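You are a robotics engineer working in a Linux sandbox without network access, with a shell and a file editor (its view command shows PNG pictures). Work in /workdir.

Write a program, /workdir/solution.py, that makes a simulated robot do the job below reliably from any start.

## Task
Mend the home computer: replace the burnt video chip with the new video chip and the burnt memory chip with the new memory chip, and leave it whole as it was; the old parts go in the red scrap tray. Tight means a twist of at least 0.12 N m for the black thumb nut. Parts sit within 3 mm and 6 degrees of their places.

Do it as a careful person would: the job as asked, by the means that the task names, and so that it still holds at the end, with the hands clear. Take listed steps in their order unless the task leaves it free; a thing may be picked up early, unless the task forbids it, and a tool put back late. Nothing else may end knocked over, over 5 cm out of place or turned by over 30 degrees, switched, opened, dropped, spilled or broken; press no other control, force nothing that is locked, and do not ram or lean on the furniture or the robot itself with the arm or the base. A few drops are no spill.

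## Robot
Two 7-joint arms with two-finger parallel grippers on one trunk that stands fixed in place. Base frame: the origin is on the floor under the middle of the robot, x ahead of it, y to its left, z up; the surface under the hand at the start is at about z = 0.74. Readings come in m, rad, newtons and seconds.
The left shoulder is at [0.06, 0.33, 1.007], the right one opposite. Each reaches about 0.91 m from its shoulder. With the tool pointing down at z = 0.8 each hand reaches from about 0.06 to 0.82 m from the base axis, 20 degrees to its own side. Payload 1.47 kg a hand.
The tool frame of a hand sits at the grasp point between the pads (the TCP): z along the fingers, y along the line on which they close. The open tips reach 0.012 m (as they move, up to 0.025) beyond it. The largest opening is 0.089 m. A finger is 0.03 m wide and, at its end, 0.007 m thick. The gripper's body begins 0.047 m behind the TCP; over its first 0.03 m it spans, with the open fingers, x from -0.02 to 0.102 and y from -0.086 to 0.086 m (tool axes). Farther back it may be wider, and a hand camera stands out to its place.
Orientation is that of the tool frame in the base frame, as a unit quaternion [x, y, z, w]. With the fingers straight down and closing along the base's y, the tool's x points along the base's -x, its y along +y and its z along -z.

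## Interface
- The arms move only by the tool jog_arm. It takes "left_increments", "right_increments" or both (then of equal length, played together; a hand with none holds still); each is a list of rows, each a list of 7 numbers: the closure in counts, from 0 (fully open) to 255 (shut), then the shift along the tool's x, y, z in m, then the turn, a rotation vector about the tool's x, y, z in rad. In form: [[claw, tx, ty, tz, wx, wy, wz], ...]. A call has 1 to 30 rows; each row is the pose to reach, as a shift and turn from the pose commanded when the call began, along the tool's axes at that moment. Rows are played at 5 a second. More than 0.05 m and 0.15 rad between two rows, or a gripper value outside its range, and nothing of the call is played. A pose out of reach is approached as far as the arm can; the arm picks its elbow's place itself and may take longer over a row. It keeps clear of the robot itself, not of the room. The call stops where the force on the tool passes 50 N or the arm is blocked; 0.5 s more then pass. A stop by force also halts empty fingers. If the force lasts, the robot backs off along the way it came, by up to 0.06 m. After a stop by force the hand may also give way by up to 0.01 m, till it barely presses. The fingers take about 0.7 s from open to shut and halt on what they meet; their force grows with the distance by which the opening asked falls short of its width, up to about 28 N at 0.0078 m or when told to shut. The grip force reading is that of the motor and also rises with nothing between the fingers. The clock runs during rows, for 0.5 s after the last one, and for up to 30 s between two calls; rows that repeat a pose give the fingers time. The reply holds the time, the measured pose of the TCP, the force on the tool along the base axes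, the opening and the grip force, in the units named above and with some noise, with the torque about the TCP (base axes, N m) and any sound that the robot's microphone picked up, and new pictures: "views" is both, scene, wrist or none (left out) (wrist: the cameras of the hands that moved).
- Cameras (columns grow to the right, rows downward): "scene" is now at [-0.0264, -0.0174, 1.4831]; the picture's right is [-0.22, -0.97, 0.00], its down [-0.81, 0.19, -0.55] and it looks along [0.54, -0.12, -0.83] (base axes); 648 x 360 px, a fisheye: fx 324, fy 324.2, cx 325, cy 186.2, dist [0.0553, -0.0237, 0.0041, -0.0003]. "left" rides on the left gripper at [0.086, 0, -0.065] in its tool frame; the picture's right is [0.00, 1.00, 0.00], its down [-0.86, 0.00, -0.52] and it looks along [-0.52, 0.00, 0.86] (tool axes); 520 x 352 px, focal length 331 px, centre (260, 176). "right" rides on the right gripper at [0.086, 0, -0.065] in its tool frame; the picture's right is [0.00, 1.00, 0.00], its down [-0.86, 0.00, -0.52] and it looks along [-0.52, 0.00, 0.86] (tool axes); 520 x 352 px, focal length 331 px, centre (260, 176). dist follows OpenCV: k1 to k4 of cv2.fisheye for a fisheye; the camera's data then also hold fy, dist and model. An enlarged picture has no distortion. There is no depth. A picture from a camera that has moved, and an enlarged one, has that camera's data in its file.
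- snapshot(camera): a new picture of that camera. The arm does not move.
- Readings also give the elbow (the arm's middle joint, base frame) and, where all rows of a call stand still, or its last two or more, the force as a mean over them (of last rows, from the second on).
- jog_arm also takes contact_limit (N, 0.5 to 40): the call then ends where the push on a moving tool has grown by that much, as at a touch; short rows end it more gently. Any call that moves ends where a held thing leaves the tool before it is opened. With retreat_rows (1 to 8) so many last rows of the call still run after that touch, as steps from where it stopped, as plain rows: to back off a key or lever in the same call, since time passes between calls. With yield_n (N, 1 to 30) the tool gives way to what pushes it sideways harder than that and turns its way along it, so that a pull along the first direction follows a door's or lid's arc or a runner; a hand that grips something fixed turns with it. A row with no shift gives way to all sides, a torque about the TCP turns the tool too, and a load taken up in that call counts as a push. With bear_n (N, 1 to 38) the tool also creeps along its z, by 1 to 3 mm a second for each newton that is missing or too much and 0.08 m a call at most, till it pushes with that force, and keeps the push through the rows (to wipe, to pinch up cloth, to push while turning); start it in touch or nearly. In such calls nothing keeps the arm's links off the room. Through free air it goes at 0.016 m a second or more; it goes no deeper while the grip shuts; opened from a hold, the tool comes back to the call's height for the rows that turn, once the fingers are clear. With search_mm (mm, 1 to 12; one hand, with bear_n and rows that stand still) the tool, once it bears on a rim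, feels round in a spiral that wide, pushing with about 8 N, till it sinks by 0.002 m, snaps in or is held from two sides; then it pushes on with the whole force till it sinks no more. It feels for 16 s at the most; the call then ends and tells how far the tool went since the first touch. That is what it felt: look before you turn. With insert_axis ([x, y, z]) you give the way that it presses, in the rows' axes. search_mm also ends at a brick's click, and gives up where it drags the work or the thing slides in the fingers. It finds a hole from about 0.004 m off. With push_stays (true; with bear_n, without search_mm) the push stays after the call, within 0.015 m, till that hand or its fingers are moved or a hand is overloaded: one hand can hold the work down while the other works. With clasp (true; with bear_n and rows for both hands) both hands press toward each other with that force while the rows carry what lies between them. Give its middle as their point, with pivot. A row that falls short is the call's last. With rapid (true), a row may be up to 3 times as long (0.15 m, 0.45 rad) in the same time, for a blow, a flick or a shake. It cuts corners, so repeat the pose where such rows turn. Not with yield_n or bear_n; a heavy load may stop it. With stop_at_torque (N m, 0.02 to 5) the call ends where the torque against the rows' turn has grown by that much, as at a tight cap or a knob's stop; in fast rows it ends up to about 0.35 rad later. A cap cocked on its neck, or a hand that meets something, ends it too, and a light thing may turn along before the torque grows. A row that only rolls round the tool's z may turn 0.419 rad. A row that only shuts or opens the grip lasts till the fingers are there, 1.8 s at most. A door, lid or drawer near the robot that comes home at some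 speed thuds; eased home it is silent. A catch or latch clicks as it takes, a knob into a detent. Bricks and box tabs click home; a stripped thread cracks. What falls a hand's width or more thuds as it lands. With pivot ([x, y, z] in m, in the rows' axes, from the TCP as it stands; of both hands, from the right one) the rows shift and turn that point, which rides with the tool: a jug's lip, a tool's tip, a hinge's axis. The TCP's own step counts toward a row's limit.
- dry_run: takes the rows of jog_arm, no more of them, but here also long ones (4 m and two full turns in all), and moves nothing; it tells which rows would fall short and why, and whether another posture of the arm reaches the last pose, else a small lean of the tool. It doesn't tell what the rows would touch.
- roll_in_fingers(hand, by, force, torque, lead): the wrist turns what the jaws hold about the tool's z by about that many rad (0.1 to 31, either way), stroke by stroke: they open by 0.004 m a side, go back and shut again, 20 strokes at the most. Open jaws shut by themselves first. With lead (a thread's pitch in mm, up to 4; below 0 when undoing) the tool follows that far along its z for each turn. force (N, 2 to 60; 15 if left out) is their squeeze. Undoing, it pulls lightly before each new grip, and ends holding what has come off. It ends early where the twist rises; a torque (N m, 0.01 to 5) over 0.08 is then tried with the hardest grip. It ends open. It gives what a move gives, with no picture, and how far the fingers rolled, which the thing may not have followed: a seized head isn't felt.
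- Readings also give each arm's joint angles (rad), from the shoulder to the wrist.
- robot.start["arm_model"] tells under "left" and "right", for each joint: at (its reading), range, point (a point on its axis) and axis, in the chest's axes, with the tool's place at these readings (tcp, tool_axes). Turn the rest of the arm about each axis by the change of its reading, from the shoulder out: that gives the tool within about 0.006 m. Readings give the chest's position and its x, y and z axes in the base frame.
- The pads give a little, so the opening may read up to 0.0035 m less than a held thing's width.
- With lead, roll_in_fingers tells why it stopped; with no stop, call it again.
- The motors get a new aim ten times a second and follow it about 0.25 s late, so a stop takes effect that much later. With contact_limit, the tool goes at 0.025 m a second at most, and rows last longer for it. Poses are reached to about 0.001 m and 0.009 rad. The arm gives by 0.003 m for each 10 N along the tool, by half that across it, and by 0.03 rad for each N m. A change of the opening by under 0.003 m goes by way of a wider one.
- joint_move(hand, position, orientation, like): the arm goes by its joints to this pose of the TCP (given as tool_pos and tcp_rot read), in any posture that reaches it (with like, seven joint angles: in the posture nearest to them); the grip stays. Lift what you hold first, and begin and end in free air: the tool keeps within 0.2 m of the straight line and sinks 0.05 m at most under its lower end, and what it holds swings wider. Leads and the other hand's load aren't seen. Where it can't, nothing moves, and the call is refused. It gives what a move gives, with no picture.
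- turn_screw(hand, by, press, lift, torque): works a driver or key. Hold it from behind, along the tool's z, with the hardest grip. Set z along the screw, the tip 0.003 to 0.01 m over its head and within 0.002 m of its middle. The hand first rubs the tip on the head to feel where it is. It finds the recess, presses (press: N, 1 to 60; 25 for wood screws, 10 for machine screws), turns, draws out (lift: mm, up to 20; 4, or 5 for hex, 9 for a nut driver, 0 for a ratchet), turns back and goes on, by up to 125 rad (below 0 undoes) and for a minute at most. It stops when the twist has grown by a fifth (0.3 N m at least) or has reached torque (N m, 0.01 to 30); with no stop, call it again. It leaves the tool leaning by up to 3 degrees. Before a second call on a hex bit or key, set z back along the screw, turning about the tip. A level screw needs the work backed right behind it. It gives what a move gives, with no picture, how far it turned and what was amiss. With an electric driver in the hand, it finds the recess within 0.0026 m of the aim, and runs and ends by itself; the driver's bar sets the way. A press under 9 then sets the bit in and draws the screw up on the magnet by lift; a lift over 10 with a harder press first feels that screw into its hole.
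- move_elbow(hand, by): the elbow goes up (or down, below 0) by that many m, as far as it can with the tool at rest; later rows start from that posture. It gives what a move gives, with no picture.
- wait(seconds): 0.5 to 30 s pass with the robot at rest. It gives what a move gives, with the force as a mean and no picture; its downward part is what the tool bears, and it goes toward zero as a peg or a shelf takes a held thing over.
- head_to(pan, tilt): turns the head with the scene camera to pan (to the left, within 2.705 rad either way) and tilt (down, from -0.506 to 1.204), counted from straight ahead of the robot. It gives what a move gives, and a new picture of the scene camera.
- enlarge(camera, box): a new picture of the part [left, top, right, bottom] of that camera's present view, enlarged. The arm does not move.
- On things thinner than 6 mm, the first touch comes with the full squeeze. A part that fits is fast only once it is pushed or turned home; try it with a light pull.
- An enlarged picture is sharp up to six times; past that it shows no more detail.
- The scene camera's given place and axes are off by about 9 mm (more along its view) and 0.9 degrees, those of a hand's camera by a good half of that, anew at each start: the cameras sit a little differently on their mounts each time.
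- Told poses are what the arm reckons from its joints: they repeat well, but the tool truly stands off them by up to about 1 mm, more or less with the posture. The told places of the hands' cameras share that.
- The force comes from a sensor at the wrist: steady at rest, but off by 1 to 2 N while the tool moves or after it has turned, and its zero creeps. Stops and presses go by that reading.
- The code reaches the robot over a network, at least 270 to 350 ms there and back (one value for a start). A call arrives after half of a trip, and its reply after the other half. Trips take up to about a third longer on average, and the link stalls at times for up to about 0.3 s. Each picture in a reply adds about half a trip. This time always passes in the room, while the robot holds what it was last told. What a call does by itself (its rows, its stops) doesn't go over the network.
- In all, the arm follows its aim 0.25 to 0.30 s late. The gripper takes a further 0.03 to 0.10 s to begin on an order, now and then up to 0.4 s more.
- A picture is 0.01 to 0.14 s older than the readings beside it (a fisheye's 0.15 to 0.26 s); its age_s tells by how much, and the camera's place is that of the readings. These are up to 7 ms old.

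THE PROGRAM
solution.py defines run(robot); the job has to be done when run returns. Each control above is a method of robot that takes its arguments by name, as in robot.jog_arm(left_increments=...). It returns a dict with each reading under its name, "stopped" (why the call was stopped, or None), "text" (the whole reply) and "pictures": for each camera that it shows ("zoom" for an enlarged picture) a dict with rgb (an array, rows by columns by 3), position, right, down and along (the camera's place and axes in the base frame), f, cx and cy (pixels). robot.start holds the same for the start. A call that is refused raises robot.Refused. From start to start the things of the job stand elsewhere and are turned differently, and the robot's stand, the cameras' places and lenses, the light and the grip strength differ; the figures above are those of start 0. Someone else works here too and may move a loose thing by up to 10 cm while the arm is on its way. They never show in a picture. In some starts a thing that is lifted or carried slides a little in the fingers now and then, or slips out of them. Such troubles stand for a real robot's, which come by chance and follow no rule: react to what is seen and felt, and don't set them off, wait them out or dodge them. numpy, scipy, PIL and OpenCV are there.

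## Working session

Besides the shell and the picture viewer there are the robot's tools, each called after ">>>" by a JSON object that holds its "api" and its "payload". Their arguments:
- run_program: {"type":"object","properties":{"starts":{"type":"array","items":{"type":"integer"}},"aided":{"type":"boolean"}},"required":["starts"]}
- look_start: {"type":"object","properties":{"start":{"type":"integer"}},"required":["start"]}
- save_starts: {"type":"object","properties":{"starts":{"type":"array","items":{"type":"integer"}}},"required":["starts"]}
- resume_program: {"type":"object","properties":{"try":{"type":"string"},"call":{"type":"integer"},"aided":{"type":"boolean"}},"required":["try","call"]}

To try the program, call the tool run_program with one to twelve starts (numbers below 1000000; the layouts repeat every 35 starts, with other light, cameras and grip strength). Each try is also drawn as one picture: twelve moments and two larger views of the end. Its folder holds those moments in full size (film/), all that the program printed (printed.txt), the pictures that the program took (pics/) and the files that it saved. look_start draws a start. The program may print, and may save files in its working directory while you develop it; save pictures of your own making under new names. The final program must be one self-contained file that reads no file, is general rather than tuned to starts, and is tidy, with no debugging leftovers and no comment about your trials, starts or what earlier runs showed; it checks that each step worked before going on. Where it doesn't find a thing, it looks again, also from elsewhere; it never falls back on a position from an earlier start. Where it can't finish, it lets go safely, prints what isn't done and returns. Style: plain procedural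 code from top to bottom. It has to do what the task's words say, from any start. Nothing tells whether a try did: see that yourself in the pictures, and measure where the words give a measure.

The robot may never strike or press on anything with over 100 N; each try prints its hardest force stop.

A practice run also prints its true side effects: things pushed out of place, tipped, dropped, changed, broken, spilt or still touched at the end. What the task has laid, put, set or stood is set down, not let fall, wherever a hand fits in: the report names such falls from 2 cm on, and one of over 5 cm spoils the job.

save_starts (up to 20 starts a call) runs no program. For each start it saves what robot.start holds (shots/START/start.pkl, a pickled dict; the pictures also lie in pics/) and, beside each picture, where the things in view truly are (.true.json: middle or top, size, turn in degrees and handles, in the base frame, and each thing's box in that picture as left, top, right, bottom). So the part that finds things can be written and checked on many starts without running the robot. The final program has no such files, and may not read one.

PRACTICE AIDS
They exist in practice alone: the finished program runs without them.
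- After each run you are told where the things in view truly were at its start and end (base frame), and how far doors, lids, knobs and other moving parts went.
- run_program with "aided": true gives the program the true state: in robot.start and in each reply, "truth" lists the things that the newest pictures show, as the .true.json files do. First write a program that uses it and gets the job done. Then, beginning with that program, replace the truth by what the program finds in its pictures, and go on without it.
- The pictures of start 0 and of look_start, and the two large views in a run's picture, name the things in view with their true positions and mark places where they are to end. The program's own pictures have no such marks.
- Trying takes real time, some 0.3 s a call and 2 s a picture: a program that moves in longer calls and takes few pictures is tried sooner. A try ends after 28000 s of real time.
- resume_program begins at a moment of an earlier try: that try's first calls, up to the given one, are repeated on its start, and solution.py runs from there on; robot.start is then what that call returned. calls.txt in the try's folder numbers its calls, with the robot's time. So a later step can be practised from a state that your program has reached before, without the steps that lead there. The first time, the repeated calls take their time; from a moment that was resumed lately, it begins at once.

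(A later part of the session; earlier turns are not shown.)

```bash
cd /workdir && cat src/b_robot.py
```

```text
# ---------------------------------------------------------------- the robot and the room round it

SIDE = {"left": 1, "right": -1}
BENCH_Z = 0.74
ARM_LENGTH, WRIST_BACK, WRIST_ASIDE, WRIST_RANGE = 0.645, 0.247, 0.076, 2.8
REST_POSTURE = (0.1, 0.5, -0.6, 1.6, 0.3, 1.1, -2.2)  # elbow up and a little out
FULL_OPENING, FINGER_HALF_WIDTH = 0.0889, 0.015
CAMERA_MOUNT, PALM = (0.086, 0, -0.065), box(-25, 115, -65, 65, -47, -47)
WORK_DEPTH, WORK_RADIUS, TRUNK_CLEARANCE = 0.26, 0.45, 0.3
CLUTTER_HEIGHT = 0.09
MAP_MIDDLE, MAP_REACH, MAP_CELL = np.array([0.6, 0, BENCH_Z]), 0.7, 2 * MM

READING = {}   # the newest readings
SOUNDS = []    # what the microphone has picked up
SHOULDER = {}  # per hand
AIM = {}       # per hand: the commanded pose
OPENING = {}   # per hand: the commanded opening
BIAS = {}      # per camera or hand: the shift that makes their told places agree
HELD = {}      # hand, name, width and grip (the pose in the tool frame) of the part being carried
BENCH = {}     # maps: "bare" where nothing lies, "heights" of whatever unknown things may stand there


class Setback(Exception):
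    """A step went wrong, but may be tried again."""


def note(reply):
    READING.update(reply)
    SOUNDS.extend(line for line in reply["text"].splitlines() if line.startswith("heard"))
    return reply


def tool_of(hand):
    """The measured pose of the tool."""
    turn = Rotation.from_quat(READING[hand + "_tcp_rot"]).as_rotvec()
    return frame(READING[hand + "_tool_pos"] + BIAS[hand], turn)


def wrist_of(hand):
    """The angle of the last joint, counted so that it grows with the tool's yaw."""
    return SIDE[hand] * READING[hand + "_joint angles"][6]


def usual_yaw(hand):
    """The yaw that has the hand's camera on its inner side."""
    return -SIDE[hand] * np.pi / 2


def bearing(hand, pose):
    return np.arctan2(pose[1, 3] - SHOULDER[hand][1], pose[0, 3] - SHOULDER[hand][0])


def tip_reach(opening):
    """How far the fingertips stand out beyond the TCP."""
    return np.sqrt(0.055 ** 2 - (opening / 2 - 0.009) ** 2) - 0.030


def finger_blocks(opening):
    tip, half = tip_reach(opening) / MM, opening / 2 / MM
    return [box(-wide, wide, side * half, side * (half + thick), -47, tip - back)
            for side in (-1, 1) for wide, thick, back in ((15, 7, 0), (15, 13, 17), (16, 22, 42))]


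def hand_points(opening):
    blocks = finger_blocks(opening) + [box(-20, 102, -86, 86, -55, -47), box(-45, 115, -50, 50, -85, -77)]
    return np.vstack([lattice(block, 8 * MM) for block in blocks])


def spare_reach(hand, pose):
    """How much farther the arm could stretch with the tool in this pose."""
    way = pose[:3, 3] - WRIST_BACK * pose[:3, 2] - SHOULDER[hand]
    along = way @ pose[:3, 2]
    return ARM_LENGTH - np.hypot(np.sqrt(way @ way - along ** 2) - WRIST_ASIDE, along)


def in_reach(hand, pose):
    """The pose, leaned about the fingertips by as little as the arm needs to get there."""
    tips = placed(pose, UP * tip_reach(0))
    axis = np.array([np.sin(bearing(hand, pose)), -np.cos(bearing(hand, pose)), 0])
    step = frame(tips, axis * 0.5 * DEG) @ frame(-tips)
    while spare_reach(hand, pose) < 0 and pose[2, 2] < -0.4:
        pose = step @ pose
    return pose


def in_work_space(points):
    """Whether the points stay in front of the instruction sheet, which leans behind the computer."""
    offsets = np.atleast_2d(points) - THINGS["computer"]["pose"][:3, 3]
    return (offsets[:, 0] - 0.7 * offsets[:, 2] < WORK_DEPTH).all()


def strain(hand, pose):
    """How awkward a pose is for the arm; infinite where it should not go."""
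    (yaw, lean), way = yaw_and_lean(pose), bearing(hand, pose)
    twist, spare = abs(wrapped(yaw - way - 0.15 * SIDE[hand])), spare_reach(hand, pose)
    inward = max(-pose[:2, 2] @ (np.cos(way), np.sin(way)), 0)
    cramped = max(spare - 0.3, TRUNK_CLEARANCE - placed(pose, -UP * WRIST_BACK)[0], 0)
    if twist > 2.7 or inward > 0.5 or cramped > 0.1 or spare < 0 or not in_work_space(placed(pose, PALM)):
        return np.inf
    return np.linalg.norm(lean) + inward + 8 * cramped + 0.05 * twist ** 2 + 0.1 * at_rest(hand)


def rest_pose(hand):
    return pointing((0.56, 0.58 * SIDE[hand], 0.97), usual_yaw(hand))


def at_rest(hand):
    return apart(AIM[hand], rest_pose(hand)) < 0.02


def hand_for(pose):
    """The hand that is best placed to work at this pose."""
    if HELD:
        return HELD["hand"]
    return max(SIDE, key=lambda hand: min(spare_reach(hand, pointing(pose[:3, 3], 0)), 0.02)
               - 0.03 * at_rest(hand) + 0.01 * SIDE[hand] * pose[1, 3])


def cells(points):
    """The columns and rows of the maps at which these points lie."""
    last = 2 * round(MAP_REACH / MAP_CELL)
    return np.clip(np.round((points[:, :2] - MAP_MIDDLE[:2]) / MAP_CELL) + last // 2, 0, last).astype(np.int32)


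def height_map(margin, without=None):
    """How high the things on the bench stand, each grown sideways by margin."""
    heights = BENCH["heights"]
    for name, thing in THINGS.items():
        if thing["pose"] is not None and name not in (without, HELD.get("name")):
            layer = np.zeros_like(heights)
            for points, _, _ in thing["shapes"]:
                corners = placed(thing["pose"], points)
                cv2.fillConvexPoly(layer, cv2.convexHull(cells(corners)), corners[:, 2].max())
            heights = np.maximum(heights, layer)
    size = 2 * round(margin / MAP_CELL) + 1
    return cv2.dilate(heights, cv2.getStructuringElement(cv2.MORPH_ELLIPSE, (size, size)))


def clearance(heights, pose, points):
    """How far the points, fixed to this pose, could sink before they touch anything."""
    points = placed(pose, points)
    columns, rows = cells(points).T
    return (points[:, 2] - heights[rows, columns]).min()


def ground_at(place, without):
    """The height of the surface on which a thing would come to lie at that place."""
    columns, rows = cells(place + lattice(box(-10, 10, -10, 10, 0, 0), 4 * MM)).T
    return np.median(height_map(0, without)[rows, columns])


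# ---------------------------------------------------------------- moving

def jog(robot, hand, rows, **options):
    """Play rows of (opening, shift, turn) and keep track of the commanded pose."""
    before = tool_of(hand)
    table = [[round(255 * max(1 - opening / FULL_OPENING, 0)), *map(float, shift), *map(float, turn)]
             for opening, shift, turn in rows]
    reply = note(robot.jog_arm(**{hand + "_increments": table}, **options))
    OPENING[hand], shift, turn = rows[-1]
    straight = np.linalg.norm(turn) < DEG and np.linalg.norm(shift) > 2 * MM
    if straight and "row's line" in reply["text"]:
        way = AIM[hand][:3, :3] @ shift / np.linalg.norm(shift)
        AIM[hand] = moved(AIM[hand], way * (way @ (tool_of(hand) - AIM[hand])[:3, 3]))
    elif reply["stopped"] or "out of reach" in reply["text"]:
        AIM[hand] = tool_of(hand)
    else:
        AIM[hand] = AIM[hand] @ frame(shift, turn)
        AIM[hand] = frame(AIM[hand][:3, 3], turn_of(AIM[hand]))
    if HELD.get("hand") == hand:
        check_hold(robot, reply, before)
    return reply


def check_hold(robot, reply, before):
    """Notice a part that has slipped out since the tool was at before, and keep in mind where."""
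    hand, name = HELD["hand"], HELD["name"]
    if "left the tool" in reply["text"]:
        note(robot.wait(seconds=1.0))
    if READING[hand + "_opening"] < 0.35 * HELD["width"]:
        last = moved(before, (tool_of(hand) - before)[:3, 3] / 2) @ HELD["grip"]
        fallen = at_height(levelled(last, np.inf), ground_at(last[:3, 3], name))
        THINGS[name].update(pose=fallen, sure=False, seated=False)
        HELD.clear()
        set_opening(robot, hand, READING[hand + "_opening"] + 5 * MM)
        raise Setback(f"the {name} slipped out of the fingers")


def set_opening(robot, hand, opening):
    jog(robot, hand, [(opening, (0, 0, 0), (0, 0, 0))])


def path(hand, goal, stride):
    """Poses on the straight way to goal, turning the way that the last joint allows."""
    start = AIM[hand]
    (yaw, lean), (goal_yaw, goal_lean) = yaw_and_lean(start), yaw_and_lean(goal)
    turn = wrapped(goal_yaw - yaw)
    wrist = wrist_of(hand) + turn - bearing(hand, goal) + bearing(hand, start)
    turn += wrapped(wrist) - wrist
    shift, tip = goal[:3, 3] - start[:3, 3], goal_lean - lean
    count = int(max(np.linalg.norm(shift) / stride, (abs(turn) + np.linalg.norm(tip)) / 0.145)) + 1
    return [pointing(start[:3, 3] + share * shift, yaw + share * turn, lean + share * tip)
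            for share in np.arange(1, count + 1) / count]


def glide(robot, hand, goal, opening=None, **options):
    """Move straight to goal. Tells whether a touch, asked for by contact_limit, ended it."""
    opening = OPENING[hand] if opening is None else opening
    for _ in range(5):
        steps = [between(AIM[hand], pose) for pose in path(hand, goal, 0.025 if HELD else 0.045)]
        reply = jog(robot, hand, [(opening, step[:3, 3], turn_of(step)) for step in steps[:20]], **options)
        if reply["stopped"] and "left the tool" not in reply["text"]:
            if options:
                return True
            raise Setback(f"the {hand} arm was stopped: {reply['stopped']}")
        if len(steps) <= 20 and not reply["stopped"] and close_to(tool_of(hand), goal, 0.01, 5 * DEG):
            return False
    raise Setback(f"the {hand} arm did not get to its goal")


def settle(robot, hand, goal):
    """Take out what is left of the error after a move to goal."""
    tips = UP * tip_reach(0)
    for _ in range(3):
        now = tool_of(hand)
        if np.linalg.norm(placed(now, tips) - placed(goal, tips)) < 0.4 * MM and angle_between(now, goal) < 0.4 * DEG:
            break
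        AIM[hand] = now
        glide(robot, hand, goal)
    AIM[hand] = goal


def travel(robot, hand, goal, opening=None):
    """Go up, across and down to goal, clear of all known things and of the other hand."""
    for side in SIDE if apart(goal, rest_pose(hand)) > 0.02 else ():
        if side != hand or (not HELD and abs(READING[hand + "_joint angles"][0] - REST_POSTURE[0]) > 2.0):
            rest(robot, side)
    points = hand_points(READING[hand + "_opening"])
    if opening is not None:
        points = np.vstack([points, hand_points(opening)])
    if HELD.get("hand") == hand:
        points = np.vstack([points, placed(HELD["grip"], lattice(THINGS[HELD["name"]]["bounds"], 8 * MM))])
    tallest_loose = THINGS["scrap tray" if THINGS["shield"]["seated"] else "shield"]["top"]
    heights = np.maximum(height_map(12 * MM), BENCH_Z + tallest_loose - 6 * MM)
    start, goal = AIM[hand], in_reach(hand, goal)
    level = 12 * MM + max(pose[2, 3] - clearance(heights, pose, points)
                          for pose in [start] + path(hand, goal, 0.01))
    if level > start[2, 3] + 2 * MM:
        glide(robot, hand, in_reach(hand, at_height(start, level)))
    if level > goal[2, 3] + 2 * MM:
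        glide(robot, hand, in_reach(hand, at_height(goal, level)), opening)
    glide(robot, hand, goal, opening)


def rest(robot, hand):
    """Take a hand out of the way, and its arm back into the posture that it works best in."""
    goal = rest_pose(hand)
    if not at_rest(hand):
        travel(robot, hand, goal)
    if abs(np.subtract(READING[hand + "_joint angles"], REST_POSTURE)).max() > 1.0:
        note(robot.joint_move(hand=hand, position=list(goal[:3, 3] - BIAS[hand]), like=list(REST_POSTURE),
                              orientation=list(Rotation.from_matrix(goal[:3, :3]).as_quat())))
        AIM[hand] = tool_of(hand)


def feel_down(robot, hand, depth, force):
    """Lower the tool by depth at the most; tells whether it met that force."""
    return glide(robot, hand, moved(AIM[hand], -UP * depth), contact_limit=force)
```

```bash
cd /workdir && cat src/c_vision.py
```

```text
# ---------------------------------------------------------------- seeing

LENS = {}        # per camera: its shift, its turn and its focal error
FIRST_VIEW = {}  # per hand: the picture of the start
LENS_DOUBT = (0.005, 0.005, 0.005, 0.01, 0.01, 0.01, 0.01)
# How far a pose may be off: along and about the thing's own axes.
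FREE = (0.01, 0.01, 0.01, 0.3, 0.3, 0.1)
FLAT = (0.01, 0.01, 1e-5, 1e-5, 1e-5, 0.1)
GRIPPED = (0.0005, 0.0003, 0.003, 0.003, 0.03, 0.003)
SLID_DOWN = (1e-5, 0.0003, 0.003, 0.003, 0.003, 0.003)
TONE_MIX = np.array([[0.33, 0.34, 0.33], [0.9, -0.9, 0.0], [0.35, 0.35, -0.7]], np.float32).T
RIM_WEIGHT = 0.1
BEYOND_DOUBT = 0.83  # the quality of a fit that ends a search


def view_from(picture, camera):
    """A picture made ready for measuring; a hand's picture knows where its fingers are."""
    told = np.eye(4)
    told[:3] = np.column_stack([picture[key] for key in ("right", "down", "along", "position")])
    view = {"camera": camera, "told": moved(told, BIAS[camera]), "f": picture["f"],
            "centre": np.array([picture["cx"], picture["cy"]]) - 0.5,
            "rgb": cv2.GaussianBlur(picture["rgb"].astype(np.float32), (0, 0), 0.7),
            "clear": np.ones(picture["rgb"].shape[:2], np.uint8)}
    if camera in SIDE:
        view["tool"] = tool_of(camera)
        view["told"][:3, 3] = placed(view["tool"], CAMERA_MOUNT)
        for block in finger_blocks(READING[camera + "_opening"]):
            hull = cv2.convexHull(project(view, placed(view["tool"], block)).astype(np.int32))
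            cv2.fillConvexPoly(view["clear"], hull, 0)
    return view


def eye_of(view, lens=None):
    """The camera's pose, corrected by lens: its shift, its turn and its focal error."""
    lens = LENS[view["camera"]] if lens is None else lens
    return view["told"] @ frame(lens[:3], lens[3:6])


def project(view, points, lens=None):
    lens = LENS[view["camera"]] if lens is None else lens
    eye = eye_of(view, lens)
    local = (points - eye[:3, 3]) @ eye[:3, :3]
    depth = np.maximum(local[..., 2:], 0.005)
    return view["centre"] + view["f"] * (1 + lens[6]) * local[..., :2] / depth


def sample(image, pixels, smooth=True):
    """The image's values at an array (rows by columns by 2) of pixels; 0 outside it."""
    return cv2.remap(image, pixels.astype(np.float32), None,
                     cv2.INTER_LINEAR if smooth else cv2.INTER_NEAREST)


def pixels_per_metre(view, pose):
    return view["f"] / np.linalg.norm(pose[:3, 3] - view["told"][:3, 3])


def far_to_near(view, shapes, pose):
    """The shapes in the order in which they cover one another.

    Seen from the side or from below, a thing is known by the outline of its solid bodies.
    """
    eye = between(pose, eye_of(view))[:3, 3] - UP * shapes[-1][0][:, 2].max()
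    if eye[2] < 0.3 * np.linalg.norm(eye):
        shapes = [(points, colour, tint or ANY_TINT if np.ptp(points[:, 2]) else tint)
                  for points, colour, tint in shapes if colour]
    return shapes if eye[2] > 0 else shapes[::-1]


def paint(outlines, size):
    """An image holding, per pixel, the number (from 1) of the topmost outline."""
    image = np.zeros(size, np.uint8)
    for number, corners in enumerate(outlines, 1):
        hull = cv2.convexHull(np.round(np.clip(corners, -9000, 9000) * 16).astype(np.int32))
        cv2.fillConvexPoly(image, hull, number, shift=4)
    return image


def tones(rgb):
    """Brightness and two colour differences, on a scale on which light and shade only add."""
    return np.log(np.asarray(rgb, np.float32) + 25) @ TONE_MIX


def map_points(reach, cell):
    """The points of a square map, counted from its middle."""
    steps = np.arange(-round(reach / cell), round(reach / cell) + 1) * cell
    return np.dstack([*np.meshgrid(steps, steps), np.zeros((len(steps),) * 2)])


def from_above(view, plane, reach, cell):
    """The picture redrawn as a map of the x-y plane of a frame, and where it is valid."""
    pixels = project(view, placed(plane, map_points(reach, cell)))
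    blur = max(0.4 * cell * pixels_per_metre(view, plane), 0.3)
    ground = sample(cv2.GaussianBlur(view["rgb"], (0, 0), blur), pixels)
    inner = cv2.erode(view["clear"], np.ones((3, 3)), borderValue=0)
    valid = sample(inner, pixels, smooth=False) > 0
    ground[~valid] = np.median(ground[valid], axis=0) if valid.any() else BACKGROUND
    return tones(ground), valid


def cast(view, points, plane):
    """Where the points appear on the map of that plane."""
    inward = np.linalg.inv(plane)
    eye = placed(inward, eye_of(view)[:3, 3])
    rays = placed(inward, points) - eye
    return eye[:2] - rays[:, :2] * eye[2] / rays[:, 2:]


def template(view, shapes, pose, middle, cell):
    """How the thing would look on the map round middle, and how much each tone there counts.

    Of the rim round the thing only the brightness counts, for it may lie on any colour.
    """
    shapes = far_to_near(view, shapes, pose)
    outlines = [cast(view, placed(pose, points), frame(middle)) / cell for points, _, _ in shapes]
    half = np.minimum(np.abs(np.vstack(outlines)).max(axis=0).astype(int) + 3, 150)
    size = 2 * half + 1
    numbers = paint([3 * (corners + half) + 1 for corners in outlines], 3 * size[::-1])
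    colours = np.array([(*(colour or BACKGROUND), colour is not None)
                        for colour in [None] + [shape[1] for shape in shapes]], np.float32)
    image = cv2.resize(colours[numbers], tuple(size), interpolation=cv2.INTER_AREA)
    cover = image[..., 3] ** 2
    rim = RIM_WEIGHT * cv2.dilate(cover, np.ones((5, 5)))
    return tones(cv2.GaussianBlur(image[..., :3], (0, 0), 0.6)), np.dstack([np.maximum(cover, rim), cover, cover])


def correlation(ground, image, weights):
    """How well a weighted template agrees with every place of a map, from -1 to 1."""
    area = weights[..., 0].sum()
    image[..., 0] -= (weights * image)[..., 0].sum() / area
    fit = sum(cv2.filter2D(ground[..., c], -1, (weights * image)[..., c]) for c in range(3))
    energy = (cv2.filter2D(ground[..., 0] ** 2, -1, weights[..., 0])
              - cv2.filter2D(ground[..., 0], -1, weights[..., 0]) ** 2 / area
              + cv2.filter2D((ground[..., 1:] ** 2).sum(axis=2), -1, weights[..., 1]))
    return 2 * fit / (energy + (weights * image ** 2).sum())


def match(view, shapes, pose, reach, turns, fineness=1, count=1):
    """The best level shifts (within reach) and turns of pose, as (score, pose), best first."""
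    span, middle = span_of(shapes), middle_of(shapes, pose)
    cell = min(span / 24, 2 * MM) / fineness
    ground, _ = from_above(view, frame(middle), reach + 0.7 * span, cell)
    poses = [swung(pose, middle, turn) for turn in turns]
    scores = np.array([correlation(ground, *template(view, shapes, p, middle, cell)) for p in poses])
    shifts = map_points(reach + 0.7 * span, cell)
    best = np.where(abs(shifts).max(axis=2) <= reach, scores.max(axis=0), -1)
    found = []
    while len(found) < count and best.max() > -1:
        row, column = np.unravel_index(best.argmax(), best.shape)
        shift = shifts[row, column]
        found.append((best[row, column], moved(poses[scores[:, row, column].argmax()], shift)))
        best[np.linalg.norm(shifts - shift, axis=2) < 0.4 * span] = -1
    return found


def spot(view, shapes, pose, reach, sweep, count):
    """Match coarsely, then finely round each of the best places; sweep is the widest turn."""
    turns = np.arange(-sweep, min(sweep + DEG, np.pi - DEG), (15 if span_of(shapes) < 0.17 else 5) * DEG)
    fine = np.unique(np.arange(-3, 4) * min(sweep, 2.5 * DEG))
    return [match(view, shapes, rough, 4 * MM, fine, 2)[0]
            for _, rough in match(view, shapes, pose, reach, turns, 1, count)]


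def trace(view, shapes, pose, reach):
    """Look for the thing's visible edges within reach of where pose puts them.

    Gives points of the thing, their outward directions in the picture, the pixels at
    which an edge was found and how strong it was.
    """
    shapes = far_to_near(view, shapes, pose)
    outlines = [project(view, placed(pose, points)) for points, _, _ in shapes]
    numbers = paint(outlines, view["clear"].shape)
    rows = [np.zeros((1, 9))]
    for number, ((points, _, tint), corners) in enumerate(zip(shapes, outlines), 1):
        ring = cv2.convexHull(corners.astype(np.float32), returnPoints=False)[:, 0]
        if tint is None or len(ring) < 3:
            continue
        ring = np.append(ring, ring[0])
        sides = np.diff(corners[ring], axis=0)
        lengths = np.linalg.norm(sides, axis=1) + 1e-9
        ends = np.append(0, np.cumsum(lengths))
        along = np.arange(1.0, ends[-1], max(2.5, ends[-1] / 150))
        side = np.searchsorted(ends, along) - 1
        spots = np.column_stack([np.interp(along, ends, points[ring, c]) for c in range(3)])
        outward = sides[side, ::-1] * [1, -1] / lengths[side, None]
        rows.append(np.column_stack([spots, outward, np.tile([*tint, number], (len(along), 1))]))
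    rows = np.vstack(rows)
    pixels = project(view, placed(pose, rows[:, :3]))
    around = pixels[:, None] + rows[:, None, 3:5] * np.array([-2, 0, 2])[:, None]
    seen = ((sample(numbers, around, smooth=False).max(axis=1) <= rows[:, 8]) & (rows[:, 8] > 0)
            & sample(cv2.erode(view["clear"], np.ones((5, 5)), borderValue=0), around, False).all(axis=1))
    steps = np.arange(-1, 1.01, 0.05) * max(reach * pixels_per_metre(view, pose), 2.5)
    line = pixels[:, None] + rows[:, None, 3:5] * steps[:, None]
    line = np.clip(line, 1, np.array(numbers.shape[::-1]) - 2)
    nudge = 0.75 * rows[:, None, 3:5]
    drop = sample(view["rgb"], line - nudge) - sample(view["rgb"], line + nudge)
    drop = np.where(rows[:, 5:8].any(axis=1)[:, None], np.maximum((drop * rows[:, None, 5:8]).sum(axis=2), 0),
                    np.linalg.norm(drop @ TONE_MIX, axis=2))
    peak = (drop * (1 - 0.5 * (steps / steps[-1]) ** 2)).argmax(axis=1)
    strength = drop[np.arange(len(drop)), peak]
    near = np.maximum(drop - 0.5 * strength[:, None], 0) * (abs(steps - steps[peak, None]) < 2.5)
    offset = (near @ steps) / (near.sum(axis=1) + 1e-9)
    edges = pixels + rows[:, 3:5] * offset[:, None]
    return {"view": view, "points": rows[seen, :3], "outward": rows[seen, 3:5],
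            "edges": edges[seen], "strength": strength[seen]}


def misfit(marks, pose, lens=None):
    """How many pixels each traced edge lies off the thing at pose."""
    pixels = project(marks["view"], placed(pose, marks["points"]), lens)
    return ((pixels - marks["edges"]) * marks["outward"]).sum(axis=1)


def solve(traces, pose, prior, doubt, camera=None, slack=1.0):
    """The pose that fits the traced edges, given how far it may be from the prior.

    doubt holds that for the shifts along and turns about the thing's own axes. With a
    camera, its lens correction is fitted as well. slack is the pixel scale of outliers.
    """
    change = between(prior, pose)
    values, scale = np.append(change[:3, 3], turn_of(change)), np.array(doubt)
    if camera:
        values, scale = np.append(values, LENS[camera]), np.append(scale, LENS_DOUBT)

    def errors(v):
        trial = prior @ frame(v[:3], v[3:6])
        return np.concatenate([misfit(marks, trial, v[6:] if camera else None) for marks in traces])

    trust = np.concatenate([np.clip((marks["strength"] - 2) / 10, 0, 1)
                            * min(1, 100 / (len(marks["strength"]) + 1)) for marks in traces])
    for _ in range(4):
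        now = errors(values)
        slope = np.column_stack([errors(values + 1e-4 * step) - now for step in np.diag(scale)]) * 1e4
        weighted = slope.T * trust / (1 + (now / slack) ** 2)
        step = np.linalg.solve(weighted @ slope + np.eye(len(scale)), weighted @ now + values / scale)
        values = values - step * scale
    if camera:
        LENS[camera] = values[6:]
    return prior @ frame(values[:3], values[3:6])


def refine(views, shapes, prior, doubt, camera=None, reaches=(3, 2, 1.5, 1, 0.7)):
    """Draw a nearly right pose onto the edges in the views."""
    pose = prior
    for reach in reaches:
        traces = [trace(view, shapes, pose, reach * MM) for view in views]
        slack = max(0.6, 0.3 * reach * MM * pixels_per_metre(views[0], pose))
        pose = solve(traces, pose, prior, doubt, camera, slack)
    return pose


def support(view, shapes, pose):
    """The share of the thing's edges that the picture bears out."""
    marks = trace(view, shapes, pose, 1.2 * MM)
    close = abs(misfit(marks, pose)) < max(1.0, 0.4 * MM * pixels_per_metre(view, pose))
    return (close & (marks["strength"] > 5)).sum() / max(len(close), 15)


def likeness(view, shapes, pose):
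    """How well the thing's colours at pose agree with the picture, from -1 to 1.

    Brightness is taken relative to its neighbourhood, so that glare and shadows matter little.
    """
    middle = middle_of(shapes, pose)
    cell = max(span_of(shapes) / 150, 0.7 * MM)
    drawn, weights = template(view, shapes, pose, middle, cell)
    half = np.array(drawn.shape[:2]) // 2
    window = tuple(slice(half.max() - side, half.max() + side + 1) for side in half)
    shown, valid = (layer[window] for layer in from_above(view, frame(middle), half.max() * cell, cell))
    weights = weights * valid[..., None]
    for image in (drawn, shown):
        level = cv2.blur(weights[..., 0] * image[..., 0], (31, 31))
        image[..., 0] -= level / (cv2.blur(weights[..., 0], (31, 31)) + 1e-6)
    power = (weights * drawn ** 2).sum() * (weights * shown ** 2).sum()
    return (weights * drawn * shown).sum() / np.sqrt(power + 1e-6)


def quality(view, shapes, pose):
    """How surely the picture shows the thing at pose, from 0 to 1; glare may spoil its colours."""
    return np.cbrt(support(view, shapes, pose) ** 2 * max(likeness(view, shapes, pose), 0.4))


def sight(view, shapes, guesses, reach, sweep):
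    """The thing's pose in one view, within reach of a guess and turned by sweep at the most.

    The guesses are tried for as long as nothing fits well. Slots and fins repeat and
    two ends may look alike, so those near misses of the best fit are tried too.
    """
    def judged(pose):
        pose = refine([view], shapes, pose, FREE)
        return quality(view, shapes, pose), pose

    score, best = judged(guesses[0])
    for guess in guesses:
        for _, pose in spot(view, shapes, guess, reach, sweep, 2) if score < BEYOND_DOUBT else ():
            score, best = max((score, best), judged(pose), key=first)
    misses = [frame(np.array(shift) * MM) for shift in ((-7, 0, 0), (7, 0, 0), (0, -5, 0), (0, 5, 0))]
    misses.append(frame(turn=UP * np.pi))
    while True:
        rival, pose = max((judged(best @ miss) for miss in misses[:4 + (sweep > 30 * DEG)]), key=first)
        if rival < score + 0.02:
            return best
        score, best = rival, pose


def combine(views, shapes, poses, prior, doubt, camera=None):
    """One pose that fits several views, each of which has shown the thing at its own pose."""
    traces = [trace(view, shapes, pose, 1.5 * MM) for view, pose in zip(views, poses)]
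    pose = solve(traces, prior, prior, doubt, camera, slack=20)
    return refine(views, shapes, pose, doubt, camera, (2, 1.5, 1, 0.7, 0.7))


# ---------------------------------------------------------------- seeing a chip that hides its label
# An overturned chip is known by the even beat of its two rows of pins and by the black
# body between them.

PIN_CELL = 2.54 * MM / 5


def pin_maps(view, plane, reach):
    """Maps of the evidence for pins in a row along the plane's x, and for a black body."""
    ground, valid = from_above(view, plane, reach, PIN_CELL)
    light, hue = ground[..., 0], ground[..., 1:]
    ripple = light - cv2.blur(light, (5, 1))
    phase = np.arange(len(ground), dtype=np.float32) * 2 * np.pi / 5
    power, *waves = (cv2.blur(ripple * other, (20, 1)) for other in (ripple, np.cos(phase), np.sin(phase)))
    beat = 2 * (waves[0] ** 2 + waves[1] ** 2) / (power + 0.02 ** 2)
    black = valid * np.exp(-25 * (hue ** 2).sum(axis=2) - 16 * np.maximum(light - 4.4, 0) ** 2)
    return beat - 0.3, 0.4 * (black - beat - 0.65)


def match_pins(views, shapes, poses, reach):
    """(score, pose): the best of these poses, which share their long axis, shifted within reach."""
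    half = corners_of(shapes)[:, 0].max() / MM
    plane = (frame(middle_of(shapes, poses[0]), UP * yaw_of(poses[0]))
             @ frame(turn=(0, -np.arcsin(poses[0][2, 0]), 0)))
    size = (np.array([half + 8, 13]) * MM / PIN_CELL).astype(int)
    shifts = map_points(reach + size[0] * PIN_CELL, PIN_CELL)
    scores = np.array([np.where(abs(shifts).max(axis=2) > reach, -np.inf, 0)] * len(poses))
    for view in views:
        layers = pin_maps(view, plane, reach + size[0] * PIN_CELL)
        for score, pose in zip(scores, poses):
            near = np.sign(between(pose, eye_of(view))[1, 3])
            solids = [box(0.6 - half, half - 0.6, 7 * side, 7.9 * side, 0, 6.5) for side in (-near, near)]
            solids.insert(1, box(-half, half, -7, 7, 4, 9))
            outlines = [cast(view, placed(pose, solid), plane) / PIN_CELL + size for solid in solids]
            numbers = paint([3 * corners + 1 for corners in outlines], 6 * size[::-1] + 3)
            for layer, mask in zip(layers, (numbers % 2, numbers == 2)):
                score += cv2.filter2D(layer, -1, cv2.blur(np.float32(mask), (3, 3))[1::3, 1::3])
    best, row, column = np.unravel_index(scores.argmax(), scores.shape)
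    return scores.max() / (40 * half * len(views)), moved(poses[best], plane[:3, :3] @ shifts[row, column])


def overturned(shapes, middle, yaw):
    return [frame(middle, UP * yaw) @ frame(turn=(roll, 0, 0)) @ frame(-middle_of(shapes, frame()))
            for roll in np.arange(90, 271, 30) * DEG]


def spot_pins(view, shapes, middle, reach):
    """For each direction, the (score, pose) of the best overturned chip within reach of middle."""
    return [match_pins([view], shapes, overturned(shapes, middle, yaw), reach)
            for yaw in np.arange(0, 180, 6) * DEG]


def combine_pins(views, shapes, pose):
    """(score, pose): the fit to all views of an overturned chip that the first one shows at pose."""
    middle = middle_of(shapes, pose)
    ray = middle - eye_of(views[0])[:3, 3]
    ray /= np.linalg.norm(ray)
    best = max((match_pins(views, shapes, overturned(shapes, middle + ray * depth, yaw_of(pose)), 4 * MM)
                for depth in np.arange(-30, 31, 2) * MM), key=first)
    ways = [(ray * MM, 0 * ray), (0 * ray, 1.5 * DEG * ray), (0 * ray, 8 * DEG * pose[:3, 0]),
            (0 * ray, 3 * DEG * np.cross(ray, pose[:3, 0]))]
    for step, (shift, turn) in itertools.product((2, -2) * 3 + (1, -1) * 3 + (0.5, -0.5) * 2, ways):
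        middle = middle_of(shapes, best[1])
        trial = frame(middle + step * shift, step * turn) @ frame(-middle) @ best[1]
        best = max(best, match_pins(views, shapes, [trial], 2 * MM), key=first)
    return best
```

```bash
cd /workdir && cat src/d_finding.py
```

```text
# ---------------------------------------------------------------- finding things

ALL_ROUND = np.arange(-180, 180, 15) * DEG
SIDES_TO_LOOK_FROM = itertools.cycle(np.array([0, 60, 15, 75, 30]) * DEG)
SURVEYS = []  # the head's view of the bench at the start, and once the shield is off


def hidden_by(view, names):
    """The pixels that those of the named things take up whose place is sure."""
    return paint([project(view, placed(THINGS[name]["pose"], corners_of(THINGS[name]["shapes"])))
                  for name in names if THINGS[name]["sure"]], view["clear"].shape) > 0


def look(robot, hand, name=None, pose=None, margin=0.0):
    """A picture from a hand at rest; with a name, enlarged round that thing at pose.

    The nuts are all alike, so in the picture of one the others are left out.
    """
    check = note(robot.wait(seconds=0.5))
    if HELD:
        check_hold(robot, check, tool_of(hand))
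    if name is None:
        return view_from(robot.snapshot(camera=hand)["pictures"][hand], hand)
    whole = FIRST_VIEW[hand]
    pose = whole["tool"] @ between(tool_of(hand), pose)
    pixels = project(whole, placed(pose, THINGS[name]["bounds"]))
    size = np.array(whole["clear"].shape[::-1])
    share = min(((np.ptp(pixels, axis=0) + 2 * margin * pixels_per_metre(whole, pose)) / size).max(), 1)
    corner = np.clip((pixels.min(axis=0) + pixels.max(axis=0) - share * size) / 2, 0, (1 - share) * size)
    window = [int(value) for value in (*corner, *(corner + share * size))]
    view = view_from(robot.enlarge(camera=hand, box=window)["pictures"]["zoom"], hand)
    if name in STUDS:
        view["clear"] &= ~hidden_by(view, [other for other in STUDS if other != name])
    return view


def survey(robot):
    """With the arms out of the way, the head's view of the bench, then of its two halves."""
    for hand in SIDE:
        rest(robot, hand)
    note(robot.head_to(pan=0.0, tilt=0.9))
    note(robot.wait(seconds=0.5))
    return [view_from(robot.enlarge(camera="scene", box=window)["pictures"]["zoom"], "scene")
            for window in ([165, 26, 485, 346], [150, 90, 350, 290], [300, 90, 500, 290])]


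def stances(name, pose):
    """The pose, then the other ways in which the thing may lie at that place."""
    shapes = THINGS[name]["shapes"]
    corners, poses = corners_of(shapes), [pose]
    for tilt in THINGS[name]["tilts"]:
        other = frame(middle_of(shapes, pose), np.array(tilt) * DEG) @ frame(-middle_of(shapes, frame()))
        if abs(other[2, :3] - pose[2, :3]).max() > 0.1:
            sag = placed(pose, corners)[:, 2].min() - placed(other, corners)[:, 2].min()
            poses.append(moved(other, UP * sag))
    return poses


def seen_at(view, pixel, z):
    """The point at height z that the view shows at this pixel."""
    eye = eye_of(view)
    ray = eye[:3, :3] @ np.append((pixel - view["centre"]) / view["f"], 1)
    return eye[:3, 3] + ray * (z - eye[2, 3]) / ray[2]


def aimed_at(view):
    """The place on the bench that the view is centred on."""
    return frame(seen_at(view, np.array(view["clear"].shape[::-1]) / 2, BENCH_Z))


def explained(view, name, pose):
    """Whether what the view shows at pose is known to be a different part."""
    others = [middle_of(thing["shapes"], thing["pose"]) for other, thing in THINGS.items()
              if other not in (name, "shield") and "seat" in thing and thing["sure"]]
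    others += [placed(THINGS["computer"]["pose"], np.array([x, y, 18]) * MM) for x, y, _, _ in OTHER_CHIPS]
    gaps = project(view, np.array(others)) - project(view, middle_of(THINGS[name]["shapes"], pose))
    return np.linalg.norm(gaps, axis=1).min() < 0.011 * pixels_per_metre(view, pose)


def worth_a_look(poses):
    """Those of the poses that lie round the computer, and not where an earlier one does."""
    kept = []
    for pose in poses:
        if (apart(pose, THINGS["computer"]["pose"]) < WORK_RADIUS and in_work_space(pose[:3, 3])
                and all(apart(pose, other) > 0.025 for other in kept)):
            kept.append(pose)
    return kept


def candidates(views, name, tumbled):
    """Poses at which the views show something like the thing, best first."""
    shapes, found = THINGS[name]["shapes"], []
    for view in views:
        middle = aimed_at(view)
        reach = min(0.6 * view["clear"].shape[1] / pixels_per_metre(view, middle), 0.42)
        spots = [entry for stance in (stances(name, middle) if tumbled else [middle])
                 for entry in spot(view, shapes, stance, reach, np.pi, 6)]
        if tumbled and name.endswith("chip"):
            spots += [(0.5 + score, pose)
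                      for score, pose in spot_pins(view, shapes, middle[:3, 3] + UP * 0.012, 0.7 * reach)]
        found += [(score, pose) for score, pose in spots if score > 0.4 and not explained(view, name, pose)]
    return worth_a_look(pose for _, pose in sorted(found, key=first, reverse=True))


def changes(view, name):
    """Places at which the head sees something new that is no other part, nearest the thing first."""
    before = SURVEYS[0 if THINGS["shield"]["seated"] else -1]
    changed = np.linalg.norm(tones(view["rgb"]) - tones(before["rgb"]), axis=2) > 0.15
    known = hidden_by(view, [other for other in THINGS if "seat" in THINGS[other] and other not in (name, "shield")])
    changed = np.uint8(changed) & ~cv2.dilate(np.uint8(known), np.ones((7, 7)))
    _, _, stats, centres = cv2.connectedComponentsWithStats(cv2.erode(changed, np.ones((2, 2))))
    poses = []
    for centre in centres[1:][stats[1:, cv2.CC_STAT_AREA] > 12]:
        ray = (seen_at(view, centre, BENCH_Z + height) for height in np.arange(57, 0, -4) * MM)
        place = next(place for place in ray if place[2] < ground_at(place, name) + 8 * MM)
        poses.append(frame(place - UP * 5 * MM))
    last = THINGS["computer" if THINGS[name]["pose"] is None else name]["pose"]
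    return worth_a_look(sorted(poses, key=lambda pose: apart(pose, last)))


def map_bench(view):
    """Map the wide even patches round the computer: there is nothing lying on those.

    Away from the computer, any wide patch that isn't one of them is taken to stand high.
    """
    computer = THINGS["computer"]["pose"]
    ground, valid = from_above(view, frame(MAP_MIDDLE), MAP_REACH, MAP_CELL)
    ground = cv2.GaussianBlur(ground, (0, 0), 1.0)
    step = np.sqrt((np.array(np.gradient(ground, axis=(0, 1))) ** 2).sum(axis=(0, 3)))
    even = cv2.erode(np.uint8((step < 0.025) & valid), np.ones((5, 5)))
    _, patches, stats, _ = cv2.connectedComponentsWithStats(even, connectivity=4)
    columns, rows = cells(placed(computer, lattice(box(-170, 170, -140, 100, 0, 0), 0.01))).T
    BENCH["bare"] = np.uint8(np.isin(patches, [patch for patch in set(patches[rows, columns]) - {0}
                                               if stats[patch, cv2.CC_STAT_AREA] * MAP_CELL ** 2 > 0.03]))
    offsets = map_points(MAP_REACH, MAP_CELL) + MAP_MIDDLE - computer[:3, 3]
    clutter = cv2.morphologyEx(valid & ~BENCH["bare"], cv2.MORPH_OPEN, np.ones((17, 17)))
    BENCH["heights"][(clutter > 0) & (abs(offsets[..., 1]) > 0.32)] = BENCH_Z + CLUTTER_HEIGHT


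def hover(robot, hand, name, pose, yaw, back=0.0):
    """Bring the hand's camera over a thing, as near as the things round it allow."""
    place = pose[:3, 3] + UP * (THINGS[name]["top"] + 0.055)
    place[0] = min(place[0], THINGS["computer"]["pose"][0, 3] + WORK_DEPTH - 0.05) - back
    goal = in_reach(hand, pointing(place, yaw))
    opening = None if HELD else FULL_OPENING
    room = clearance(height_map(12 * MM), goal, hand_points(opening or 0.0))
    travel(robot, hand, moved(goal, UP * max(0.02 - room, 0)), opening)


def best_stance(views, name, pose):
    """The pose, or a way of lying round the same middle that fits the views better."""
    shapes = THINGS[name]["shapes"]
    score = np.mean([quality(view, shapes, pose) for view in views])
    middle = frame(middle_of(shapes, pose), UP * yaw_of(pose))
    for tilt, turn in itertools.product(THINGS[name]["tilts"], ALL_ROUND[::2]):
        if score < BEYOND_DOUBT:
            trial = middle @ frame(turn=UP * turn) @ frame(turn=np.array(tilt) * DEG)
            trial = refine(views, shapes, trial @ frame(-middle_of(shapes, frame())), FREE)
            rival = np.mean([quality(view, shapes, trial) for view in views])
            score, pose = max((score, pose), (rival, trial), key=first)
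    return score, pose


def examine(robot, name, guess, sure=False):
    """Measure a thing near guess with a hand's camera; None if it isn't there.

    One view will do for a thing that is still where it surely was; else two are combined.
    """
    hand, shapes, enough = hand_for(guess), THINGS[name]["shapes"], THINGS[name]["enough"]
    views, poses, turn = [], [], 0.0 if sure else next(SIDES_TO_LOOK_FROM)
    for back in (0.0, 0.03):
        hover(robot, hand, name, guess, usual_yaw(hand) + SIDE[hand] * turn, back)
        view = look(robot, hand, name, guess, 0.03)
        if views:
            pose = sight(view, shapes, [guess], 0.02, 15 * DEG)
        else:
            pose = sight(view, shapes, stances(name, guess), 0.03, np.pi)
        score = quality(view, shapes, pose)
        if sure and not views:
            still = refine([view], shapes, guess, FLAT)
            if quality(view, shapes, still) > max(enough, score - 0.05):
                return still
        if score < enough - 0.2:
            return None
        views.append(view)
        poses.append(pose)
        guess, turn = pose, turn + 60 * DEG
    score, pose = best_stance(views, name, combine(views, shapes, poses, guess, FREE))
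    alike = [sum(likeness(view, kind, pose) for view in views) for kind in (shapes, *THINGS[name]["rivals"])]
    if score < enough or np.argmax(alike) > 0 or (name.endswith("chip") and tilt_of(pose) > 65 * DEG):
        return None
    pose = levelled(pose, 6 * DEG if THINGS[name]["tilts"] else np.pi)
    gap = clearance(height_map(0, name), pose, corners_of(shapes))
    if abs(gap) < 3 * MM and tilt_of(pose) < DEG and not THINGS[name].get("seated"):
        pose = refine(views, shapes, moved(pose, -UP * gap), FLAT)
    return pose


def examine_pins(robot, name, guess):
    """Measure an overturned chip near guess from three sides; None if it isn't there."""
    hand, shapes, views = hand_for(guess), THINGS[name]["shapes"], []
    for turn in np.array([0, 65, 130]) * DEG:
        hover(robot, hand, name, guess, usual_yaw(hand) + SIDE[hand] * turn)
        views.append(look(robot, hand, name, guess, 0.04))
    spots = sorted(spot_pins(views[0], shapes, middle_of(shapes, guess), 0.03), key=first, reverse=True)
    spots = [pose for _, pose in spots if not explained(views[0], name, pose)]
    score, pose = max((combine_pins(views, shapes, pose) for pose in spots[:3]), key=first, default=(0, None))
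    if score < 0.25:
        return None
    flat = overturned(shapes, middle_of(shapes, pose), yaw_of(pose))[3]
    gap = clearance(height_map(0, name), flat, lattice(THINGS[name]["bounds"] * [1, 0.5, 1], 4 * MM))
    return moved(flat, -UP * gap) if abs(gap) < 2.5 * MM and angle_between(flat, pose) < 16 * DEG else pose


def guesses(robot, name):
    """Places at which to look for a thing: where it was, then from ever wider searches."""
    last, computer = THINGS[name]["pose"], THINGS["computer"]["pose"]
    stations = [] if last is None else [last]
    yield from stations
    if not HELD:
        views = survey(robot)
        yield from changes(views[0], name)[:10] + candidates(views[1:], name, False)[:2]
        stations += [computer @ frame((x, y, 0)) for x, y in (
            (0, 0.12), (0, -0.05), (-0.17, 0.14), (-0.17, -0.12), (0.15, 0.12), (0.15, -0.1))]
    for station in stations:
        hand, height = hand_for(station), 0.08 if HELD else 0.15
        goal = pointing(at_height(station, BENCH_Z + height)[:3, 3], usual_yaw(hand))
        travel(robot, hand, goal, None if HELD else FULL_OPENING)
        yield from candidates([look(robot, hand)], name, True)[:2]


def locate(robot, name):
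    """Measure where a thing is now, searching for it if it isn't where it was."""
    thing = THINGS[name]
    for count, guess in enumerate(guesses(robot, name)):
        pose = examine(robot, name, guess, thing["sure"] and not count)
        if pose is None and name.endswith("chip"):
            pose = examine_pins(robot, name, guess)
        if pose is not None:
            thing.update(pose=pose, sure=True)
            return pose
    raise Setback(f"the {name} is nowhere to be seen")


def feel_height(robot, hand, computer):
    """Touch the shield's top to learn at what height this hand truly is."""
    spot = placed(computer, np.array([-48 * SIDE[hand], 0, SHIELD_TOP + 30]) * MM)
    travel(robot, hand, pointing(spot + UP * tip_reach(0), usual_yaw(hand)), 0.0)
    for _ in range(3):
        touched = feel_down(robot, hand, 0.04, 4)
        tips = placed(tool_of(hand), np.vstack(finger_blocks(0)))[:, 2].min()
        error = BENCH_Z + SHIELD_TOP * MM - tips
        if touched and abs(error) < 8 * MM:
            BIAS[hand][2] += error
            AIM[hand] = moved(AIM[hand], UP * error)
            return
    raise Setback(f"the {hand} hand did not feel the shield")


def calibrate(robot, hand):
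    """Find how the hand's camera sits on its mount from views of the shut computer.

    Gives the computer's pose as this hand reckons it.
    """
    shapes, computer = shut_computer_shapes(), THINGS["computer"]["pose"]
    views, poses = [], []
    for x, y, height, turn in ((0, 0, 130, 0), (-35, -35, 100, -30), (30, 35, 100, 0), (-20, 30, 120, 75),
                               (-20, -10, 110, 150), (-30, 10, 140, 120), (0, -20, 140, 40), (-10, 20, 150, -15)):
        place = computer[:3, 3] + np.array([x, y * SIDE[hand], height]) * MM
        travel(robot, hand, pointing(place, usual_yaw(hand) + SIDE[hand] * turn * DEG), FULL_OPENING)
        view = look(robot, hand)
        by_slots = sight(view, shifted(shield_shapes(), 0, 0, 12), [computer], 0.05, 15 * DEG)
        pose = sight(view, shapes, [by_slots, computer], 0.05, 15 * DEG)
        if support(view, shapes, pose) < 0.75:
            continue
        if not views:
            computer = THINGS["computer"]["pose"] = at_height(levelled(pose), BENCH_Z)
            before = BIAS[hand].copy()
            feel_height(robot, hand, computer)
            view["told"] = moved(view["told"], BIAS[hand] - before)
        views.append(view)
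        poses.append(pose)
        if len(views) >= 5:
            agreed = combine(views, shapes, poses, computer, FLAT, hand)
            if sum(support(view, shapes, agreed) > 0.7 for view in views) >= 5:
                return agreed
            LENS[hand] = np.zeros(7)
    raise Setback(f"the {hand} hand does not see the computer well")


def place_computer(pose):
    """Enter the computer at this pose, with its parts in their seats."""
    THINGS["computer"].update(pose=pose, sure=True)
    for name, thing in THINGS.items():
        if "seat" in thing and not name.startswith("new"):
            thing.update(pose=seat_of(name), sure=True, seated=True)


def get_bearings(robot):
    """Find the computer, bring all cameras into agreement on it, and spot the loose things."""
    views, shapes = survey(robot), shut_computer_shapes()
    score, seen = spot(views[0], shapes, aimed_at(views[0]), 0.4, np.pi, 1)[0]
    if score < 0.3:
        raise Setback("the computer is nowhere to be seen")
    place_computer(seen)
    main = hand_for(seen)
    other = next(hand for hand in SIDE if hand != main)
    reckoned = calibrate(robot, other)
    place_computer(reckoned)
    place_computer(calibrate(robot, main))
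    computer = THINGS["computer"]["pose"]
    BIAS[other] += (computer - reckoned)[:3, 3]
    AIM[other] = moved(AIM[other], (computer - reckoned)[:3, 3])
    BIAS["scene"] += (computer - seen)[:3, 3]
    for view in views:
        view["told"] = moved(view["told"], (computer - seen)[:3, 3])
    map_bench(views[0])
    SURVEYS.append(views[0])
    for name, thing in THINGS.items():
        if thing["pose"] is None:
            thing["pose"] = next(iter(candidates(views[1:], name, False)), None)
```

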